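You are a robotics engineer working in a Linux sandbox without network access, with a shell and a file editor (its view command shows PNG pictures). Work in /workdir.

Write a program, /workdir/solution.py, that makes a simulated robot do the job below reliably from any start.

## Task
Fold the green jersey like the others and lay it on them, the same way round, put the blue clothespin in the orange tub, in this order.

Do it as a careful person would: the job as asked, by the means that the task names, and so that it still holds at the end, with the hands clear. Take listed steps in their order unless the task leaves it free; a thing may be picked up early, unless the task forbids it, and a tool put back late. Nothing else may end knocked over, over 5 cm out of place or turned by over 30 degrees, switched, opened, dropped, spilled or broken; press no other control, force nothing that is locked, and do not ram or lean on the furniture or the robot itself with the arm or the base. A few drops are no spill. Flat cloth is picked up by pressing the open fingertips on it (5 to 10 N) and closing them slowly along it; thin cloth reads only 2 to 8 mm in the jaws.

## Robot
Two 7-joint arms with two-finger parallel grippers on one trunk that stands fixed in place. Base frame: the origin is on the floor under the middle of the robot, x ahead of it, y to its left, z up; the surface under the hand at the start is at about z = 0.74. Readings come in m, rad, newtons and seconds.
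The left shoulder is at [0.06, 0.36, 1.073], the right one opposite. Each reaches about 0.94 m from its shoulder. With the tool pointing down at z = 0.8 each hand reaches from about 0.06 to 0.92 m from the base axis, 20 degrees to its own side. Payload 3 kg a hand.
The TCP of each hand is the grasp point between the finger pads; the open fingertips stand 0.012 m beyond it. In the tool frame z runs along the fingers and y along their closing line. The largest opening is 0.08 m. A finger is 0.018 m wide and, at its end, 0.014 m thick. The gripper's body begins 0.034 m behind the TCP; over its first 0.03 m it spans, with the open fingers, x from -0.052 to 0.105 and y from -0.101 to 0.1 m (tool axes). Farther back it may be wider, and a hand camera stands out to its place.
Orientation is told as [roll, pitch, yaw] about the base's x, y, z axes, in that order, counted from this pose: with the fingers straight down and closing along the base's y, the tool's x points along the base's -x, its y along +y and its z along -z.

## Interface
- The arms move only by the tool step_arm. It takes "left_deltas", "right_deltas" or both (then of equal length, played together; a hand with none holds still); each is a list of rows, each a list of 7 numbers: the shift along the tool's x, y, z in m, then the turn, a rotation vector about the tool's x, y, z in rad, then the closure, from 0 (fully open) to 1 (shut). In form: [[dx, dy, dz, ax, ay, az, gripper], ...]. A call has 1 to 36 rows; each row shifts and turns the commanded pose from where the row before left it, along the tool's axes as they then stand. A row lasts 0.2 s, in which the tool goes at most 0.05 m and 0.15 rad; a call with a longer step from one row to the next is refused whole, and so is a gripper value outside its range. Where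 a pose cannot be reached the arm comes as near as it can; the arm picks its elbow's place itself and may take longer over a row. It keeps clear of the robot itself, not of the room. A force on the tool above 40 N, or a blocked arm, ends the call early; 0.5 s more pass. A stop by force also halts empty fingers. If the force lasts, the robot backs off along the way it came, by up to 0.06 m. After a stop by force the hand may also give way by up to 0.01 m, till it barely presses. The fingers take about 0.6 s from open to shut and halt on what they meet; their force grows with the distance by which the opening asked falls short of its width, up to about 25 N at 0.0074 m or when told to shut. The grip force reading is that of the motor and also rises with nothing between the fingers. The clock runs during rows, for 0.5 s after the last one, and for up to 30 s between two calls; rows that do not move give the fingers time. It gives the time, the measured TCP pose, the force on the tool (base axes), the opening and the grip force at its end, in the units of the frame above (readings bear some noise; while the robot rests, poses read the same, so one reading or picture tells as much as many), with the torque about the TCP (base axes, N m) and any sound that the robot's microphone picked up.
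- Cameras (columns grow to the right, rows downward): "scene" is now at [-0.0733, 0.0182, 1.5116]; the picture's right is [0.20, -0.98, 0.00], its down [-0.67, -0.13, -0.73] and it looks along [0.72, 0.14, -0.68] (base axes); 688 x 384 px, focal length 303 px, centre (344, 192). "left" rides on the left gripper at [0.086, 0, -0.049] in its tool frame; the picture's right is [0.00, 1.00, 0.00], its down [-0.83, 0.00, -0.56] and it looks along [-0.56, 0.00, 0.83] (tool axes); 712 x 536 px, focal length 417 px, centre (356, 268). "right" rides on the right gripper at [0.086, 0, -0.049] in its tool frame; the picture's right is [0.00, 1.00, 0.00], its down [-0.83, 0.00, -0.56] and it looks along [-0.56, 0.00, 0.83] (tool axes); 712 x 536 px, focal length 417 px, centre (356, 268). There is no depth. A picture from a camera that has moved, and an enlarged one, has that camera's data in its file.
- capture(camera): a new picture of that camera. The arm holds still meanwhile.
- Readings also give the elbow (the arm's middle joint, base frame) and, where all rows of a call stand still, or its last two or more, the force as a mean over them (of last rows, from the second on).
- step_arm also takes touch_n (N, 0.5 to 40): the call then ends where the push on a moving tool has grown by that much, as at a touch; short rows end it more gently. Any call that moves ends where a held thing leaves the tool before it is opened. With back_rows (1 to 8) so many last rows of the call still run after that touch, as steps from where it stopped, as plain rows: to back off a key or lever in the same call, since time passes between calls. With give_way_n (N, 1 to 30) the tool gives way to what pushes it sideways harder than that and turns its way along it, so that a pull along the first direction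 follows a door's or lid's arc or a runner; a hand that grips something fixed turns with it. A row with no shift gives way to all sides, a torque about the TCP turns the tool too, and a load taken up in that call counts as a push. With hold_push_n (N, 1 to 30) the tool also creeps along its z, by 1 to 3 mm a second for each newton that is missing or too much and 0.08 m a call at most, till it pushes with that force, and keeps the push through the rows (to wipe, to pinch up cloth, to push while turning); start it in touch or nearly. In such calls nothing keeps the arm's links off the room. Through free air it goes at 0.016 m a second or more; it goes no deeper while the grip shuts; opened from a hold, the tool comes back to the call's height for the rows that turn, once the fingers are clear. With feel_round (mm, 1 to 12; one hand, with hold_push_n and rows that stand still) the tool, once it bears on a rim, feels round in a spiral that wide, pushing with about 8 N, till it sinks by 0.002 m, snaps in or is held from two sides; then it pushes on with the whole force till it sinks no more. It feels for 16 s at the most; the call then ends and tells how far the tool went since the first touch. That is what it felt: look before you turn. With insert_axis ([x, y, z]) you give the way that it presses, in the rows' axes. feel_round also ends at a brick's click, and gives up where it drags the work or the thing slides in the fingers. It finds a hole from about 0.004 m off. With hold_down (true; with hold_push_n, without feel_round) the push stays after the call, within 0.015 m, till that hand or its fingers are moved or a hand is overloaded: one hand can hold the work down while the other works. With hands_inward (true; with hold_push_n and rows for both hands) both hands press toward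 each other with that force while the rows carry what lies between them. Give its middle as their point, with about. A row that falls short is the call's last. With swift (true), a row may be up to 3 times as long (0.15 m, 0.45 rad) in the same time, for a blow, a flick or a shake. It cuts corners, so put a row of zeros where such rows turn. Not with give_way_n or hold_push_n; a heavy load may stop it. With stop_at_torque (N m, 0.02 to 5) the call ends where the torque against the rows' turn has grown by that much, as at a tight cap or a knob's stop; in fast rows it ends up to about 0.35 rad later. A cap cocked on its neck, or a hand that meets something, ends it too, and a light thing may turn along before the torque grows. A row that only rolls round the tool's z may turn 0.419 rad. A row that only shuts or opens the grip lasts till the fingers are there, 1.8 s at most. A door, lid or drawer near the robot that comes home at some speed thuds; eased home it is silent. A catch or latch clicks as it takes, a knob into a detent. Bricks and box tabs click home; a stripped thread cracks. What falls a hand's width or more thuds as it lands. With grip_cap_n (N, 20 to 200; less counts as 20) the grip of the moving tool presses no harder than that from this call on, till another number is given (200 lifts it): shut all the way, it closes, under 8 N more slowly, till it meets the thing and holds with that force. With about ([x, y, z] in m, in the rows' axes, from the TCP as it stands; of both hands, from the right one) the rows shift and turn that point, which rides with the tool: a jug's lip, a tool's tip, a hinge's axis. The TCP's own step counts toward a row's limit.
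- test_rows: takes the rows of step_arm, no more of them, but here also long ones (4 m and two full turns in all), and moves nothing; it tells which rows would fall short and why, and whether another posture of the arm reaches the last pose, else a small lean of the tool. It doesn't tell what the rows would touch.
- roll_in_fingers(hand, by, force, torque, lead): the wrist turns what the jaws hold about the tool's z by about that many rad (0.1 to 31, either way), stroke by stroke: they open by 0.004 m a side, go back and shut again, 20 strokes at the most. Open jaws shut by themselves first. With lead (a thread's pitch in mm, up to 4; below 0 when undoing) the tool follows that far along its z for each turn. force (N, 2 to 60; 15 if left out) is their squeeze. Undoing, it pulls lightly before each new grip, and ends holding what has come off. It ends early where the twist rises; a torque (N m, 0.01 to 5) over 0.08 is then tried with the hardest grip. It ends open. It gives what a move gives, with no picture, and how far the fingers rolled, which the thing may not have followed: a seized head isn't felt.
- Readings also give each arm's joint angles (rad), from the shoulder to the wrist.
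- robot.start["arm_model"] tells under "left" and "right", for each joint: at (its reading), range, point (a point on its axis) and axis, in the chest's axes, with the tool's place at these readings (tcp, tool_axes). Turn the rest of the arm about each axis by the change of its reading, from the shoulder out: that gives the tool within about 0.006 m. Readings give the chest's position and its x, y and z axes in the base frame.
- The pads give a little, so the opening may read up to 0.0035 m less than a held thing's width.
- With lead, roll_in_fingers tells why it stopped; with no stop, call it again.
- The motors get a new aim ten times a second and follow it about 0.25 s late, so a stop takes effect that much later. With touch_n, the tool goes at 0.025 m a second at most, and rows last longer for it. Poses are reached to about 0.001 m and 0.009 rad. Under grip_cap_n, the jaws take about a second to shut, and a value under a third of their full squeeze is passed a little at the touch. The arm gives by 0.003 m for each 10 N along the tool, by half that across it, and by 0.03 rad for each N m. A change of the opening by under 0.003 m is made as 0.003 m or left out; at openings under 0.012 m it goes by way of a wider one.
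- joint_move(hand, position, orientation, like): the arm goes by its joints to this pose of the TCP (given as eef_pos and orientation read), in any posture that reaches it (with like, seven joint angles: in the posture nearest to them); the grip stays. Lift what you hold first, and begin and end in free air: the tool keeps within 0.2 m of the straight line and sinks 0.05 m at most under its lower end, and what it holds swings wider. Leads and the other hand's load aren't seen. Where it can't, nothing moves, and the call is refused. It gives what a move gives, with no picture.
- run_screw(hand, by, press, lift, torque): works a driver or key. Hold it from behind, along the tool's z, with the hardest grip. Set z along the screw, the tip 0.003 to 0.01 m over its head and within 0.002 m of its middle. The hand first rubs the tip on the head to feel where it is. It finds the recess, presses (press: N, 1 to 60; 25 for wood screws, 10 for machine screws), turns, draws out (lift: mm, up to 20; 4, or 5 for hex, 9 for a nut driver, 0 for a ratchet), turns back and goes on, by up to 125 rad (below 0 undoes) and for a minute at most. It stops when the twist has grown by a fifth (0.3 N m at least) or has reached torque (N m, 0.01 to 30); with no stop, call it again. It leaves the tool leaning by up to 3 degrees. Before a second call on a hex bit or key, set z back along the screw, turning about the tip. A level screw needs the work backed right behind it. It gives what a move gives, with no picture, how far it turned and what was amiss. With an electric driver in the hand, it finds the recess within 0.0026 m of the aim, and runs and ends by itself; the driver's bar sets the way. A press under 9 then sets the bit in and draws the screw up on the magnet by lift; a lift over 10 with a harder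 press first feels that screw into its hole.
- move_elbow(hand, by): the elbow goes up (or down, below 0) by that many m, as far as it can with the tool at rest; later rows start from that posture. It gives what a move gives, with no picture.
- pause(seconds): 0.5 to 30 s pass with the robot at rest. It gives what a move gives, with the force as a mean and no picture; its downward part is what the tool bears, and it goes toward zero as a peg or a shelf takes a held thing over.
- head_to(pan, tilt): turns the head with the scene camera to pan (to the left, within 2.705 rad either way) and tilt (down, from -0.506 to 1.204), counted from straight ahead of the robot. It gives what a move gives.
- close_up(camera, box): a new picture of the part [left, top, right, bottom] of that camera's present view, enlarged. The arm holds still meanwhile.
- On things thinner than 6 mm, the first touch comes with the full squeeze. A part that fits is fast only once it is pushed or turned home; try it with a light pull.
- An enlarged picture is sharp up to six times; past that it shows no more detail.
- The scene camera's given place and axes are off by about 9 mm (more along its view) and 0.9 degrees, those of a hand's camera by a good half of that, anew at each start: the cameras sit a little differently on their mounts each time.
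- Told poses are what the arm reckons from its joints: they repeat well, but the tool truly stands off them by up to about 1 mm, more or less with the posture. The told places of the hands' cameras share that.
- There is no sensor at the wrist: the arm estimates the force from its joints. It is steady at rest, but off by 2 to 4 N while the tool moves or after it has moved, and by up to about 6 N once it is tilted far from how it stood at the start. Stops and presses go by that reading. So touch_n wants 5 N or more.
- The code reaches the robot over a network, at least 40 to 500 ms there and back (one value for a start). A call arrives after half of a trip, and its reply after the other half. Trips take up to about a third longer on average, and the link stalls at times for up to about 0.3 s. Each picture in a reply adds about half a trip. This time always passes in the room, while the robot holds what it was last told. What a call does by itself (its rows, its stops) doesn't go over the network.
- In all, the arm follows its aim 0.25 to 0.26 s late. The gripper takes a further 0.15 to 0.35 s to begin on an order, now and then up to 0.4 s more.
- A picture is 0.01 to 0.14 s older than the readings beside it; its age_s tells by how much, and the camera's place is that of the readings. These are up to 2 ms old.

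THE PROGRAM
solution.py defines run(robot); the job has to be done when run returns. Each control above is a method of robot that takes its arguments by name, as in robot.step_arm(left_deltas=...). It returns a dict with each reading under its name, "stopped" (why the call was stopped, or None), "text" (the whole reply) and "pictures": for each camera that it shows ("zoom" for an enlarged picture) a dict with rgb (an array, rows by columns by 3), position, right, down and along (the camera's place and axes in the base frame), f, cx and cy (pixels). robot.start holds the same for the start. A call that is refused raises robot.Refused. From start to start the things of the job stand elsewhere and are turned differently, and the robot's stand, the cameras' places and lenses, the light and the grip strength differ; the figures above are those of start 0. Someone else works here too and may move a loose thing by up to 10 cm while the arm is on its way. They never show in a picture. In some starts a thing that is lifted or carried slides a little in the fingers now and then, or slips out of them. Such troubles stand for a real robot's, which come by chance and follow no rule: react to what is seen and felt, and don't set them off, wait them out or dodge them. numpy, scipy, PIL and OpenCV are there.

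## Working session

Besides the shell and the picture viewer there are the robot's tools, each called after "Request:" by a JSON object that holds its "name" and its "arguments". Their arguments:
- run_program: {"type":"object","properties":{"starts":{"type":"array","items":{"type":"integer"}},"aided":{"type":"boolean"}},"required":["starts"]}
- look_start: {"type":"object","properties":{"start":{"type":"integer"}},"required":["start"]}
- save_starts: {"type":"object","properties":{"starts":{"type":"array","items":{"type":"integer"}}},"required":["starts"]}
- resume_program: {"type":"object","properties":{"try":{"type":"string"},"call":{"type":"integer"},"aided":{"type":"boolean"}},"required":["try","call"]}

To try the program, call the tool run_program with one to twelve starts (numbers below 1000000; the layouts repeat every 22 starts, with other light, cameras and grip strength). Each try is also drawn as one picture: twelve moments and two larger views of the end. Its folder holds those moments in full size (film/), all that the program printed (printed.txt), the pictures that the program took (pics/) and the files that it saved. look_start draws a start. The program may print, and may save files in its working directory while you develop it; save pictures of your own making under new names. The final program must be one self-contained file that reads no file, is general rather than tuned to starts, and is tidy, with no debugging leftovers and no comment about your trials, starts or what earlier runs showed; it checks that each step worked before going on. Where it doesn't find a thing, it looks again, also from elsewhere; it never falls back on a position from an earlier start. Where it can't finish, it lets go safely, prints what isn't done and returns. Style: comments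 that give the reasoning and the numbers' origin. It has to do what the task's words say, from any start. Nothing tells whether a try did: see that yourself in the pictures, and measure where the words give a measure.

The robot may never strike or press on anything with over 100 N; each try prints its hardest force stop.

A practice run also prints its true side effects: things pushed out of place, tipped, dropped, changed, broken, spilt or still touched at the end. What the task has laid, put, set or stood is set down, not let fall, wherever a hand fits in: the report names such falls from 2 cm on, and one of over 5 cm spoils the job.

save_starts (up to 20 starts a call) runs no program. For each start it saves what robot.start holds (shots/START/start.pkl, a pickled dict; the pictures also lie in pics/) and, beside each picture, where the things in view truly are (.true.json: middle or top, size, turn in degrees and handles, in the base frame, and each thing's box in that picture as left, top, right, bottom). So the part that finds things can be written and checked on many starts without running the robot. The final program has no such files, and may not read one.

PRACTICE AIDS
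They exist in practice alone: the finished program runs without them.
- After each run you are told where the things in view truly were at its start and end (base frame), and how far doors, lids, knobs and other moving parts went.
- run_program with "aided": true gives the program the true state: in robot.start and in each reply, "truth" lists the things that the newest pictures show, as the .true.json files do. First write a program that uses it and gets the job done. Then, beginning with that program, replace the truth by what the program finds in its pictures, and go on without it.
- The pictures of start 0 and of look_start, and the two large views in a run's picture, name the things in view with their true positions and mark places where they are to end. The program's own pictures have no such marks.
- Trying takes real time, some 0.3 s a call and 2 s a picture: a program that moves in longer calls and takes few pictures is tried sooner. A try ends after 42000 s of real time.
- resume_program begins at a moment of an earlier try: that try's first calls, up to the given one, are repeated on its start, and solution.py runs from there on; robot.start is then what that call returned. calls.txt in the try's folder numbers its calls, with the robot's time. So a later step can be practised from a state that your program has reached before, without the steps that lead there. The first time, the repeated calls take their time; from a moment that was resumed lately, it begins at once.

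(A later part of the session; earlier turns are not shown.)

Request:
{"name": "run_program", "arguments": {"starts": [288,299,310,312,314,315,316,317,318,319,321,323], "aided": true}}

```text
start 288: the program ran to its end; ended at 264 s after 150 calls; force stops 0; side effects: none; picture: runs/021_start288/film.png
truly, at the start (base frame, m): green soccer jersey middle [0.737, -0.136, 0.766], its own corners (two of the hem, then the upper outer ends) [[0.693, -0.176, 0.746], [0.702, -0.124, 0.742], [0.757, -0.164, 0.741], [0.686, 0.001, 0.747]], the middle of its top edge [0.761, -0.086, 0.742], 20% lying open; blue clothespin middle [0.818, 0.231, 0.748], turned -79.0 degrees; pin tub top [0.678, 0.254, 0.744], turned -80.0 degrees; orange tub middle [0.678, 0.254, 0.76], turned -80.0 degrees; yellow clothespin middle [0.7, 0.258, 0.752], turned -84.0 degrees; folded red soccer jersey middle [0.774, -0.419, 0.771], turned -111.0 degrees; folded blue soccer jersey middle [0.781, -0.427, 0.75], turned -114.0 degrees
truly, at the end (base frame, m): green soccer jersey middle [0.737, -0.136, 0.766], its own corners (two of the hem, then the upper outer ends) [[0.693, -0.176, 0.746], [0.702, -0.124, 0.742], [0.757, -0.164, 0.741], [0.686, 0.001, 0.747]], the middle of its top edge [0.761, -0.086, 0.742], 20% lying open; blue clothespin middle [0.818, 0.231, 0.748], turned -79.0 degrees; pin tub top [0.678, 0.254, 0.744], turned -80.0 degrees; folded red soccer jersey middle [0.775, -0.423, 0.771], turned -110.0 degrees; folded blue soccer jersey middle [0.781, -0.432, 0.75], turned -113.0 degrees

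start 299: the program ran to its end; ended at 239 s after 159 calls; force stops 0; side effects: none; picture: runs/021_start299/film.png
truly, at the start (base frame, m): green soccer jersey middle [0.737, -0.436, 0.766], its own corners (two of the hem, then the upper outer ends) [[0.693, -0.476, 0.746], [0.702, -0.424, 0.742], [0.757, -0.464, 0.741], [0.686, -0.299, 0.747]], the middle of its top edge [0.761, -0.386, 0.742], 20% lying open; blue clothespin middle [0.722, -0.023, 0.748], turned -95.0 degrees; pin tub top [0.66, -0.169, 0.744], turned -82.0 degrees; orange tub middle [0.66, -0.169, 0.76], turned -82.0 degrees; yellow clothespin middle [0.683, -0.165, 0.752], turned -86.0 degrees
truly, at the end (base frame, m): green soccer jersey middle [0.737, -0.436, 0.766], its own corners (two of the hem, then the upper outer ends) [[0.693, -0.476, 0.746], [0.702, -0.424, 0.742], [0.757, -0.464, 0.741], [0.686, -0.299, 0.747]], the middle of its top edge [0.761, -0.386, 0.742], 20% lying open; blue clothespin middle [0.722, -0.023, 0.748], turned -95.0 degrees; pin tub top [0.66, -0.169, 0.744], turned -82.0 degrees; folded red soccer jersey middle [0.845, -0.749, 0.771], turned -121.0 degrees; folded blue soccer jersey middle [0.849, -0.755, 0.75], turned -123.0 degrees

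start 310: the program ran to its end; ended at 293 s after 147 calls; force stops 0; side effects: none; picture: runs/021_start310/film.png
truly, at the start (base frame, m): green soccer jersey middle [0.737, -0.136, 0.766], its own corners (two of the hem, then the upper outer ends) [[0.693, -0.176, 0.746], [0.702, -0.124, 0.742], [0.757, -0.164, 0.741], [0.686, 0.001, 0.747]], the middle of its top edge [0.761, -0.086, 0.742], 20% lying open; blue clothespin middle [0.818, 0.231, 0.748], turned -79.0 degrees; pin tub top [0.678, 0.254, 0.744], turned -80.0 degrees; orange tub middle [0.678, 0.254, 0.76], turned -80.0 degrees; yellow clothespin middle [0.7, 0.258, 0.752], turned -84.0 degrees; folded red soccer jersey middle [0.774, -0.419, 0.771], turned -111.0 degrees; folded blue soccer jersey middle [0.781, -0.427, 0.75], turned -114.0 degrees
truly, at the end (base frame, m): green soccer jersey middle [0.737, -0.136, 0.766], its own corners (two of the hem, then the upper outer ends) [[0.693, -0.176, 0.746], [0.702, -0.124, 0.742], [0.757, -0.164, 0.741], [0.686, 0.001, 0.747]], the middle of its top edge [0.761, -0.086, 0.742], 20% lying open; blue clothespin middle [0.818, 0.231, 0.748], turned -79.0 degrees; pin tub top [0.678, 0.254, 0.744], turned -80.0 degrees; folded red soccer jersey middle [0.774, -0.424, 0.771], turned -111.0 degrees; folded blue soccer jersey middle [0.781, -0.432, 0.75], turned -114.0 degrees

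start 312: the program ran to its end; ended at 250 s after 149 calls; force stops 0; side effects: none; picture: runs/021_start312/film.png
truly, at the start (base frame, m): green soccer jersey middle [0.737, -0.036, 0.766], its own corners (two of the hem, then the upper outer ends) [[0.693, -0.076, 0.746], [0.702, -0.024, 0.742], [0.757, -0.064, 0.741], [0.686, 0.101, 0.747]], the middle of its top edge [0.761, 0.014, 0.742], 20% lying open; blue clothespin middle [0.843, 0.287, 0.748], turned -110.0 degrees; pin tub top [0.668, 0.29, 0.744], turned -75.0 degrees; orange tub middle [0.668, 0.29, 0.76], turned -75.0 degrees; yellow clothespin middle [0.69, 0.296, 0.752], turned -79.0 degrees; folded red soccer jersey middle [0.761, -0.366, 0.771], turned -84.0 degrees; folded blue soccer jersey middle [0.775, -0.369, 0.75], turned -87.0 degrees
truly, at the end (base frame, m): green soccer jersey middle [0.737, -0.036, 0.766], its own corners (two of the hem, then the upper outer ends) [[0.693, -0.076, 0.746], [0.702, -0.024, 0.742], [0.757, -0.064, 0.741], [0.686, 0.101, 0.747]], the middle of its top edge [0.761, 0.014, 0.742], 20% lying open; blue clothespin middle [0.843, 0.287, 0.748], turned -110.0 degrees; pin tub top [0.668, 0.29, 0.744], turned -75.0 degrees; folded red soccer jersey middle [0.763, -0.367, 0.771], turned -83.0 degrees; folded blue soccer jersey middle [0.777, -0.368, 0.75], turned -85.0 degrees; orange tub middle [0.668, 0.29, 0.76], turned -75.0 degrees

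start 314: the program ran to its end; ended at 318 s after 149 calls; force stops 0; side effects: none; picture: runs/021_start314/film.png
truly, at the start (base frame, m): green soccer jersey middle [0.737, -0.236, 0.766], its own corners (two of the hem, then the upper outer ends) [[0.693, -0.276, 0.746], [0.702, -0.224, 0.742], [0.757, -0.264, 0.741], [0.686, -0.099, 0.747]], the middle of its top edge [0.761, -0.186, 0.742], 20% lying open; blue clothespin middle [0.803, 0.177, 0.748], turned -107.0 degrees; pin tub top [0.603, 0.146, 0.744], turned -65.0 degrees; orange tub middle [0.603, 0.146, 0.76], turned -65.0 degrees; yellow clothespin middle [0.624, 0.155, 0.752], turned -69.0 degrees
truly, at the end (base frame, m): green soccer jersey middle [0.737, -0.236, 0.766], its own corners (two of the hem, then the upper outer ends) [[0.693, -0.276, 0.746], [0.702, -0.224, 0.742], [0.757, -0.264, 0.741], [0.686, -0.099, 0.747]], the middle of its top edge [0.761, -0.186, 0.742], 20% lying open; blue clothespin middle [0.803, 0.177, 0.748], turned -107.0 degrees; pin tub top [0.603, 0.146, 0.744], turned -65.0 degrees; folded red soccer jersey middle [0.721, -0.522, 0.771], turned -100.0 degrees; folded blue soccer jersey middle [0.729, -0.538, 0.75], turned -102.0 degrees

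start 315: the program ran to its end; ended at 268 s after 147 calls; force stops 0; side effects: none; picture: runs/021_start315/film.png
truly, at the start (base frame, m): green soccer jersey middle [0.737, -0.136, 0.766], its own corners (two of the hem, then the upper outer ends) [[0.693, -0.176, 0.746], [0.702, -0.124, 0.742], [0.757, -0.164, 0.741], [0.686, 0.001, 0.747]], the middle of its top edge [0.761, -0.086, 0.742], 20% lying open; blue clothespin middle [0.747, 0.258, 0.748], turned -59.0 degrees; pin tub top [0.608, 0.244, 0.744], turned -117.0 degrees; orange tub middle [0.608, 0.244, 0.76], turned -117.0 degrees; yellow clothespin middle [0.629, 0.233, 0.752], turned -121.0 degrees; folded red soccer jersey middle [0.692, -0.508, 0.771], turned -77.0 degrees; folded blue soccer jersey middle [0.705, -0.507, 0.75], turned -80.0 degrees
truly, at the end (base frame, m): green soccer jersey middle [0.737, -0.136, 0.766], its own corners (two of the hem, then the upper outer ends) [[0.693, -0.176, 0.746], [0.702, -0.124, 0.742], [0.757, -0.164, 0.741], [0.686, 0.001, 0.747]], the middle of its top edge [0.761, -0.086, 0.742], 20% lying open; blue clothespin middle [0.747, 0.258, 0.748], turned -59.0 degrees; pin tub top [0.608, 0.244, 0.744], turned -117.0 degrees; folded red soccer jersey middle [0.693, -0.51, 0.771], turned -76.0 degrees; folded blue soccer jersey middle [0.705, -0.509, 0.75], turned -78.0 degrees; orange tub middle [0.608, 0.244, 0.76], turned -117.0 degrees

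start 316: the program ran to its end; ended at 328 s after 156 calls; force stops 0; side effects: none; picture: runs/021_start316/film.png
truly, at the start (base frame, m): green soccer jersey middle [0.737, -0.236, 0.766], its own corners (two of the hem, then the upper outer ends) [[0.693, -0.276, 0.746], [0.702, -0.224, 0.742], [0.757, -0.264, 0.741], [0.686, -0.099, 0.747]], the middle of its top edge [0.761, -0.186, 0.742], 20% lying open; blue clothespin middle [0.744, 0.025, 0.748], turned -84.0 degrees; pin tub top [0.683, 0.16, 0.744], turned -59.0 degrees; orange tub middle [0.683, 0.16, 0.76], turned -59.0 degrees; yellow clothespin middle [0.702, 0.171, 0.752], turned -63.0 degrees
truly, at the end (base frame, m): green soccer jersey middle [0.737, -0.236, 0.766], its own corners (two of the hem, then the upper outer ends) [[0.693, -0.276, 0.746], [0.702, -0.224, 0.742], [0.757, -0.264, 0.741], [0.686, -0.099, 0.747]], the middle of its top edge [0.761, -0.186, 0.742], 20% lying open; blue clothespin middle [0.744, 0.025, 0.748], turned -84.0 degrees; pin tub top [0.683, 0.16, 0.744], turned -59.0 degrees; folded red soccer jersey middle [0.742, -0.63, 0.771], turned -70.0 degrees; folded blue soccer jersey middle [0.756, -0.628, 0.75], turned -73.0 degrees

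start 317: the program ran to its end; ended at 269 s after 150 calls; force stops 0; side effects: none; picture: runs/021_start317/film.png
truly, at the start (base frame, m): green soccer jersey middle [0.737, -0.136, 0.766], its own corners (two of the hem, then the upper outer ends) [[0.693, -0.176, 0.746], [0.702, -0.124, 0.742], [0.757, -0.164, 0.741], [0.686, 0.001, 0.747]], the middle of its top edge [0.761, -0.086, 0.742], 20% lying open; blue clothespin middle [0.777, 0.197, 0.748], turned -75.0 degrees; pin tub top [0.647, 0.216, 0.744], turned -106.0 degrees; orange tub middle [0.647, 0.216, 0.76], turned -106.0 degrees; yellow clothespin middle [0.669, 0.21, 0.752], turned -110.0 degrees; folded red soccer jersey middle [0.766, -0.417, 0.771], turned -74.0 degrees
truly, at the end (base frame, m): green soccer jersey middle [0.737, -0.136, 0.766], its own corners (two of the hem, then the upper outer ends) [[0.693, -0.176, 0.746], [0.702, -0.124, 0.742], [0.757, -0.164, 0.741], [0.686, 0.001, 0.747]], the middle of its top edge [0.761, -0.086, 0.742], 20% lying open; blue clothespin middle [0.777, 0.197, 0.748], turned -75.0 degrees; pin tub top [0.647, 0.216, 0.744], turned -106.0 degrees; folded red soccer jersey middle [0.765, -0.416, 0.771], turned -73.0 degrees; folded blue soccer jersey middle [0.778, -0.414, 0.75], turned -75.0 degrees

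start 318: the program ran to its end; ended at 289 s after 153 calls; force stops 0; side effects: none; picture: runs/021_start318/film.png
truly, at the start (base frame, m): green soccer jersey middle [0.737, -0.236, 0.766], its own corners (two of the hem, then the upper outer ends) [[0.693, -0.276, 0.746], [0.702, -0.224, 0.742], [0.757, -0.264, 0.741], [0.686, -0.099, 0.747]], the middle of its top edge [0.761, -0.186, 0.742], 20% lying open; blue clothespin middle [0.802, 0.174, 0.748], turned -86.0 degrees; pin tub top [0.663, 0.102, 0.744], turned -93.0 degrees; orange tub middle [0.663, 0.102, 0.76], turned -93.0 degrees; yellow clothespin middle [0.686, 0.101, 0.752], turned -97.0 degrees
truly, at the end (base frame, m): green soccer jersey middle [0.737, -0.236, 0.766], its own corners (two of the hem, then the upper outer ends) [[0.693, -0.276, 0.746], [0.702, -0.224, 0.742], [0.757, -0.264, 0.741], [0.686, -0.099, 0.747]], the middle of its top edge [0.761, -0.186, 0.742], 20% lying open; blue clothespin middle [0.802, 0.174, 0.748], turned -86.0 degrees; pin tub top [0.663, 0.102, 0.744], turned -93.0 degrees; folded red soccer jersey middle [0.795, -0.634, 0.771], turned -61.0 degrees; folded blue soccer jersey middle [0.807, -0.635, 0.75], turned -63.0 degrees

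start 319: the program ran to its end; ended at 274 s after 155 calls; force stops 0; side effects: none; picture: runs/021_start319/film.png
truly, at the start (base frame, m): green soccer jersey middle [0.737, -0.036, 0.766], its own corners (two of the hem, then the upper outer ends) [[0.693, -0.076, 0.746], [0.702, -0.024, 0.742], [0.757, -0.064, 0.741], [0.686, 0.101, 0.747]], the middle of its top edge [0.761, 0.014, 0.742], 20% lying open; blue clothespin middle [0.819, 0.251, 0.748], turned -72.0 degrees; pin tub top [0.677, 0.35, 0.744], turned -62.0 degrees; orange tub middle [0.677, 0.35, 0.76], turned -62.0 degrees; yellow clothespin middle [0.697, 0.361, 0.752], turned -66.0 degrees; folded red soccer jersey middle [0.84, -0.361, 0.771], turned -106.0 degrees
truly, at the end (base frame, m): green soccer jersey middle [0.737, -0.036, 0.766], its own corners (two of the hem, then the upper outer ends) [[0.693, -0.076, 0.746], [0.702, -0.024, 0.742], [0.757, -0.064, 0.741], [0.686, 0.101, 0.747]], the middle of its top edge [0.761, 0.014, 0.742], 20% lying open; blue clothespin middle [0.819, 0.251, 0.748], turned -72.0 degrees; pin tub top [0.677, 0.35, 0.744], turned -62.0 degrees; folded red soccer jersey middle [0.84, -0.363, 0.771], turned -105.0 degrees; folded blue soccer jersey middle [0.847, -0.375, 0.75], turned -108.0 degrees; orange tub middle [0.677, 0.35, 0.76], turned -62.0 degrees; yellow clothespin middle [0.697, 0.361, 0.752], turned -66.0 degrees

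start 321: the program ran to its end; ended at 270 s after 160 calls; force stops 0; side effects: none; picture: runs/021_start321/film.png
truly, at the start (base frame, m): green soccer jersey middle [0.737, -0.436, 0.766], its own corners (two of the hem, then the upper outer ends) [[0.693, -0.476, 0.746], [0.702, -0.424, 0.742], [0.757, -0.464, 0.741], [0.686, -0.299, 0.747]], the middle of its top edge [0.761, -0.386, 0.742], 20% lying open; blue clothespin middle [0.722, -0.023, 0.748], turned -95.0 degrees; pin tub top [0.66, -0.169, 0.744], turned -82.0 degrees; orange tub middle [0.66, -0.169, 0.76], turned -82.0 degrees; yellow clothespin middle [0.683, -0.165, 0.752], turned -86.0 degrees
truly, at the end (base frame, m): green soccer jersey middle [0.737, -0.436, 0.766], its own corners (two of the hem, then the upper outer ends) [[0.693, -0.476, 0.746], [0.702, -0.424, 0.742], [0.757, -0.464, 0.741], [0.686, -0.299, 0.747]], the middle of its top edge [0.761, -0.386, 0.742], 20% lying open; blue clothespin middle [0.722, -0.023, 0.748], turned -95.0 degrees; pin tub top [0.66, -0.169, 0.744], turned -82.0 degrees; folded red soccer jersey middle [0.84, -0.749, 0.771], turned -120.0 degrees; folded blue soccer jersey middle [0.844, -0.756, 0.75], turned -123.0 degrees

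start 323: the program ran to its end; ended at 264 s after 152 calls; force stops 0; side effects: none; picture: runs/021_start323/film.png
truly, at the start (base frame, m): green soccer jersey middle [0.737, -0.236, 0.766], its own corners (two of the hem, then the upper outer ends) [[0.693, -0.276, 0.746], [0.702, -0.224, 0.742], [0.757, -0.264, 0.741], [0.686, -0.099, 0.747]], the middle of its top edge [0.761, -0.186, 0.742], 20% lying open; blue clothespin middle [0.772, 0.109, 0.748], turned -61.0 degrees; pin tub top [0.66, 0.076, 0.744], turned -85.0 degrees; orange tub middle [0.66, 0.076, 0.76], turned -85.0 degrees; yellow clothespin middle [0.682, 0.078, 0.752], turned -89.0 degrees
truly, at the end (base frame, m): green soccer jersey middle [0.737, -0.236, 0.766], its own corners (two of the hem, then the upper outer ends) [[0.693, -0.276, 0.746], [0.702, -0.224, 0.742], [0.757, -0.264, 0.741], [0.686, -0.099, 0.747]], the middle of its top edge [0.761, -0.186, 0.742], 20% lying open; blue clothespin middle [0.772, 0.109, 0.748], turned -61.0 degrees; pin tub top [0.66, 0.076, 0.744], turned -85.0 degrees; folded red soccer jersey middle [0.72, -0.594, 0.771], turned -66.0 degrees; folded blue soccer jersey middle [0.733, -0.595, 0.75], turned -69.0 degrees
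```

```bash
cd /workdir; for d in runs/021_*; do echo "$d: $(grep -h '^PILE' $d/log.txt | sed 's/.*blue//' | tr -d ' ' | tr '\n' ' ' | cut -c1-330)"; done; for s in 299 314; do grep -h '^PILE' runs/021_start$s/log.txt | cut -c1-110; done; grep -h "press\|drag_pile" runs/021_start299/log.txt | head -22 | sed 's/q\[[^]]*\]//g' | cut -c1-200; grep -l '!!' runs/021_*/log.txt
```

```text
runs/021_start288: [0.005,0.009]-3.0 [0.001,0.014]-2.0 [0.006,0.01]-3.0 [0.001,0.013]-3.0 [0.006,0.009]-3.0 [0.001,0.013]-2.0 [0.005,0.009]-3.0 [0.001,0.014]-3.0 [0.005,0.008]-3.0 [0.002,0.013]-3.0 [0.005,0.009]-2.0 [0.001,0.014]-3.0 [0.008,0.009]-3.0 [0.002,0.014]-3.0 [0.006,0.009]-3.0 
runs/021_start299: [0.004,0.008]-3.0 [0.001,0.013]-2.0 [0.004,0.008]-2.0 [0.001,0.014]-2.0 [0.004,0.008]-3.0 [0.001,0.014]-2.0 [0.004,0.008]-3.0 [0.001,0.014]-3.0 [0.003,0.007]-3.0 [0.0,0.013]-3.0 [0.003,0.007]-2.0 [0.001,0.013]-3.0 [0.004,0.008]-2.0 [0.001,0.013]-3.0 [0.003,0.007]-2.0 
runs/021_start310: [0.005,0.009]-3.0 [0.002,0.014]-2.0 [0.005,0.008]-3.0 [0.002,0.013]-3.0 [0.006,0.009]-3.0 [0.001,0.013]-2.0 [0.006,0.01]-3.0 [0.002,0.014]-3.0 [0.007,0.01]-3.0 [0.002,0.013]-3.0 [0.005,0.008]-3.0 [0.001,0.014]-3.0 [0.006,0.009]-3.0 [0.002,0.014]-3.0 [0.005,0.009]-3.0 
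runs/021_start312: [0.004,0.014]-3.0 [0.006,0.009]-3.0 [0.003,0.014]-2.0 [0.006,0.009]-2.0 [0.004,0.014]-3.0 [0.006,0.008]-2.0 [0.003,0.014]-3.0 [0.005,0.008]-3.0 [0.003,0.014]-3.0 [0.005,0.008]-3.0 [0.003,0.014]-3.0 [0.006,0.008]-2.0 [0.003,0.014]-3.0 [0.006,0.008]-3.0 [0.003,0.014]-2.0 
runs/021_start314: [0.014,0.011]-3.0 [0.008,0.011]-2.0 [0.015,0.01]-3.0 [0.008,0.011]-3.0 [0.014,0.011]-3.0 [0.007,0.01]-3.0 [0.015,0.01]-3.0 [0.008,0.011]-3.0 [0.015,0.01]-3.0 [0.007,0.011]-2.0 [0.014,0.011]-2.0 [0.008,0.01]-2.0 [0.015,0.01]-3.0 [0.008,0.01]-3.0 [0.014,0.011]-2.0 
runs/021_start315: [0.002,0.013]-3.0 [0.005,0.008]-3.0 [0.001,0.014]-3.0 [0.004,0.009]-3.0 [0.001,0.013]-3.0 [0.005,0.009]-3.0 [0.001,0.014]-3.0 [0.004,0.008]-3.0 [0.007,0.01]-2.0 [0.004,0.007]-2.0 [0.002,0.013]-3.0 [0.004,0.007]-3.0 [0.002,0.012]-2.0 [0.005,0.007]-2.0 [0.002,0.012]-2.0 
runs/021_start316: [0.003,0.014]-3.0 [0.004,0.008]-3.0 [0.004,0.013]-3.0 [0.004,0.008]-2.0 [0.004,0.013]-2.0 [0.003,0.008]-3.0 [0.003,0.014]-3.0 [0.005,0.008]-2.0 [0.004,0.013]-2.0 [0.003,0.008]-3.0 [0.004,0.013]-2.0 [0.004,0.009]-2.0 [0.003,0.014]-3.0 [0.004,0.008]-2.0 [0.003,0.014]-3.0 
runs/021_start317: [0.002,0.014]-2.0 [0.005,0.009]-3.0 [0.002,0.014]-3.0 [0.005,0.008]-3.0 [0.002,0.014]-3.0 [0.004,0.008]-2.0 [0.002,0.013]-2.0 [0.005,0.009]-2.0 [0.002,0.014]-3.0 [0.004,0.007]-2.0 [0.002,0.014]-3.0 [0.005,0.008]-3.0 [0.001,0.013]-3.0 [0.004,0.009]-3.0 [0.002,0.013]-2.0 
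runs/021_start318: [0.008,0.011]-3.0 [0.003,0.008]-2.0 [0.007,0.01]-3.0 [0.004,0.009]-3.0 [0.007,0.01]-2.0 [0.005,0.009]-2.0 [0.007,0.01]-2.0 [0.004,0.008]-3.0 [0.007,0.01]-3.0 [0.004,0.008]-2.0 [0.008,0.01]-3.0 [0.004,0.008]-2.0 [0.007,0.01]-3.0 [0.004,0.008]-2.0 [0.007,0.01]-2.0 
runs/021_start319: [0.01,0.01]-3.0 [0.005,0.012]-3.0 [0.01,0.01]-3.0 [0.006,0.012]-3.0 [0.011,0.01]-2.0 [0.006,0.012]-2.0 [0.01,0.01]-3.0 [0.005,0.012]-2.0 [0.012,0.01]-3.0 [0.006,0.012]-3.0 [0.009,0.01]-3.0 [0.006,0.012]-3.0 [0.01,0.01]-3.0 [0.006,0.012]-3.0 [0.01,0.01]-3.0 
runs/021_start321: [0.004,0.008]-3.0 [0.001,0.014]-2.0 [0.004,0.007]-3.0 [0.0,0.014]-3.0 [0.004,0.008]-3.0 [0.001,0.013]-3.0 [0.004,0.007]-2.0 [0.001,0.014]-3.0 [0.004,0.007]-2.0 [0.001,0.013]-3.0 [0.004,0.008]-3.0 [0.001,0.014]-2.0 [0.004,0.007]-3.0 [0.001,0.013]-2.0 [0.004,0.007]-3.0 
runs/021_start323: [0.006,0.012]-3.0 [0.004,0.008]-3.0 [0.007,0.011]-2.0 [0.004,0.008]-3.0 [0.006,0.011]-3.0 [0.004,0.008]-3.0 [0.006,0.011]-3.0 [0.004,0.008]-2.0 [0.006,0.011]-3.0 [0.003,0.007]-3.0 [0.006,0.011]-3.0 [0.003,0.009]-2.0 [0.007,0.011]-2.0 [0.004,0.008]-3.0 [0.006,0.011]-3.0 
PILE start red F(0.840,-0.747 -29.0) rel [-0.008, -0.003] 0 blue [0.004, 0.008] -3.0
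PILE N15/0.016 red F(0.717,-0.838 10.0) rel [-0.008, -0.0] -1 blue [0.001, 0.013] -2.0
PILE N15/0.016 red F(0.844,-0.748 -30.0) rel [-0.009, 0.001] -1 blue [0.004, 0.008] -2.0
PILE N15/0.008 red F(0.718,-0.836 9.0) rel [-0.01, 0.001] -2 blue [0.001, 0.014] -2.0
PILE N15/0.008 red F(0.844,-0.747 -30.0) rel [-0.01, 0.0] -1 blue [0.004, 0.008] -3.0
PILE N15/0.016 red F(0.719,-0.838 10.0) rel [-0.008, 0.002] -1 blue [0.001, 0.014] -2.0
PILE N15/0.016 red F(0.844,-0.747 -30.0) rel [-0.01, 0.0] -1 blue [0.004, 0.008] -3.0
PILE N12/0.016 red F(0.719,-0.837 11.0) rel [-0.009, 0.002] 0 blue [0.001, 0.014] -3.0
PILE N12/0.016 red F(0.844,-0.747 -30.0) rel [-0.01, 0.0] -1 blue [0.003, 0.007] -3.0
PILE N18/0.016 red F(0.717,-0.838 10.0) rel [-0.008, -0.0] -1 blue [0.0, 0.013] -3.0
PILE N18/0.016 red F(0.845,-0.751 -31.0) rel [-0.007, 0.003] -2 blue [0.003, 0.007] -2.0
PILE N15/0.008 red F(0.718,-0.839 10.0) rel [-0.007, 0.0] -1 blue [0.001, 0.013] -3.0
PILE N15/0.008 red F(0.843,-0.747 -30.0) rel [-0.01, -0.001] -1 blue [0.004, 0.008] -2.0
PILE N15/0.025 red F(0.719,-0.839 10.0) rel [-0.007, 0.001] -1 blue [0.001, 0.013] -3.0
PILE N15/0.025 red F(0.845,-0.749 -31.0) rel [-0.009, 0.002] -2 blue [0.003, 0.007] -2.0
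PILE start red F(0.726,-0.519 -10.0) rel [0.006, 0.007] 1 blue [0.014, 0.011] -3.0
PILE N15/0.016 red F(0.611,-0.601 28.0) rel [0.005, 0.01] -1 blue [0.008, 0.011] -2.0
PILE N15/0.016 red F(0.722,-0.523 -9.0) rel [0.011, 0.004] 2 blue [0.015, 0.01] -3.0
PILE N15/0.008 red F(0.612,-0.602 28.0) rel [0.006, 0.01] -1 blue [0.008, 0.011] -3.0
PILE N15/0.008 red F(0.720,-0.524 -9.0) rel [0.012, 0.002] 2 blue [0.014, 0.011] -3.0
PILE N15/0.016 red F(0.611,-0.604 29.0) rel [0.007, 0.008] 0 blue [0.007, 0.01] -3.0
PILE N15/0.016 red F(0.721,-0.523 -9.0) rel [0.011, 0.003] 2 blue [0.015, 0.01] -3.0
PILE N12/0.016 red F(0.612,-0.601 28.0) rel [0.005, 0.011] -1 blue [0.008, 0.011] -3.0
PILE N12/0.016 red F(0.720,-0.524 -9.0) rel [0.012, 0.002] 2 blue [0.015, 0.01] -3.0
PILE N18/0.016 red F(0.610,-0.603 29.0) rel [0.006, 0.008] 0 blue [0.007, 0.011] -2.0
PILE N18/0.016 red F(0.720,-0.524 -10.0) rel [0.012, 0.002] 1 blue [0.014, 0.011] -2.0
PILE N15/0.008 red F(0.611,-0.603 29.0) rel [0.006, 0.009] 0 blue [0.008, 0.01] -2.0
PILE N15/0.008 red F(0.722,-0.522 -9.0) rel [0.01, 0.004] 2 blue [0.015, 0.01] -3.0
PILE N15/0.025 red F(0.611,-0.602 29.0) rel [0.006, 0.009] 0 blue [0.008, 0.01] -3.0
PILE N15/0.025 red F(0.721,-0.522 -10.0) rel [0.01, 0.003] 1 blue [0.014, 0.011] -2.0
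#8 probe/drag_pile   real 8 t 11.5 | r n10 [0.7865, -0.7279, 0.8011] F[0.9, 0.8, 1.7] gap 0.08 
#9 drag_pile/press   real 4 t 12.5 | r n2 [0.7863, -0.7277, 0.7972] F[0.1, 1.4, 1.6] gap 0.08 
#10 drag_pile/press   real 3 t 13.4 | r n2 [0.7864, -0.7273, 0.7938] F[-0.9, 1.6, 5.4] gap 0.08 
#11 drag_pile/press   real 5 t 14.4 | r n2 [0.7864, -0.7275, 0.7915] F[-1.3, 1.8, 6.4] gap 0.08 
#12 drag_pile/press   real 5 t 15.3 | r n2 [0.7865, -0.7276, 0.7903] F[-3.3, 2.8, 10.0] gap 0.08 
#13 drag_pile/press   real 5 t 16.3 | r n2 [0.7865, -0.7276, 0.7898] F[-2.7, 2.4, 12.9] gap 0.08 
#14 drag_pile/press   real 5 t 17.2 | r n2 [0.7864, -0.7276, 0.7896] F[-4.0, 2.9, 15.0] gap 0.08 
#15 probe/drag_pile   real 27 t 21.2 | r n17 [0.6634, -0.8581, 0.7894] F[0.8, 6.5, 12.3] gap 0.08 
#16 drag_pile/release   real 7 t 22.5 | r n3 [0.6634, -0.8577, 0.849] F[-1.0, -0.7, -0.3] gap 0.08 
#19 probe/drag_pile   real 9 t 27.7 | r n13 [0.6582, -0.8635, 0.8005] F[-0.7, -1.0, -0.3] gap 0.08 
#20 drag_pile/press   real 3 t 28.6 | r n2 [0.6583, -0.8633, 0.7971] F[-1.8, -0.9, 0.7] gap 0.08 
#21 drag_pile/press   real 8 t 30.3 | r n2 [0.6581, -0.8634, 0.7924] F[-4.4, -0.7, 4.8] gap 0.08 
#22 drag_pile/press   real 5 t 31.3 | r n2 [0.658, -0.8632, 0.7903] F[-4.4, 0.6, 8.3] gap 0.08 
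#23 drag_pile/press   real 5 t 32.2 | r n2 [0.658, -0.8632, 0.7899] F[-5.7, 1.4, 10.8] gap 0.08 
#24 drag_pile/press   real 5 t 33.2 | r n2 [0.6581, -0.8633, 0.7895] F[-6.4, 2.1, 12.9] gap 0.08 
#25 probe/drag_pile   real 20 t 37.1 | r n17 [0.7849, -0.731, 0.7902] F[-3.4, -4.4, 8.9] gap 0.08 
#26 drag_pile/release   real 8 t 39.0 | r n3 [0.7855, -0.7315, 0.8506] F[-0.1, -0.1, -0.2] gap 0.08 
#29 probe/drag_pile   real 7 t 43.2 | r n10 [0.7882, -0.7286, 0.8001] F[-1.2, 1.5, 1.8] gap 0.08 
#30 drag_pile/press   real 2 t 44.2 | r n2 [0.788, -0.7286, 0.7964] F[-2.0, 1.8, 1.9] gap 0.08 
#31 drag_pile/press   real 4 t 45.1 | r n2 [0.7881, -0.7287, 0.794] F[-4.6, 3.0, 7.7] gap 0.08 
#32 drag_pile/press   real 4 t 46.1 | r n2 [0.7883, -0.7284, 0.7913] F[-2.7, 2.1, 7.6] gap 0.08 
#33 drag_pile/press   real 5 t 47.2 | r n2 [0.7883, -0.7285, 0.7902] F[-5.2, 3.3, 12.2] gap 0.08 
```

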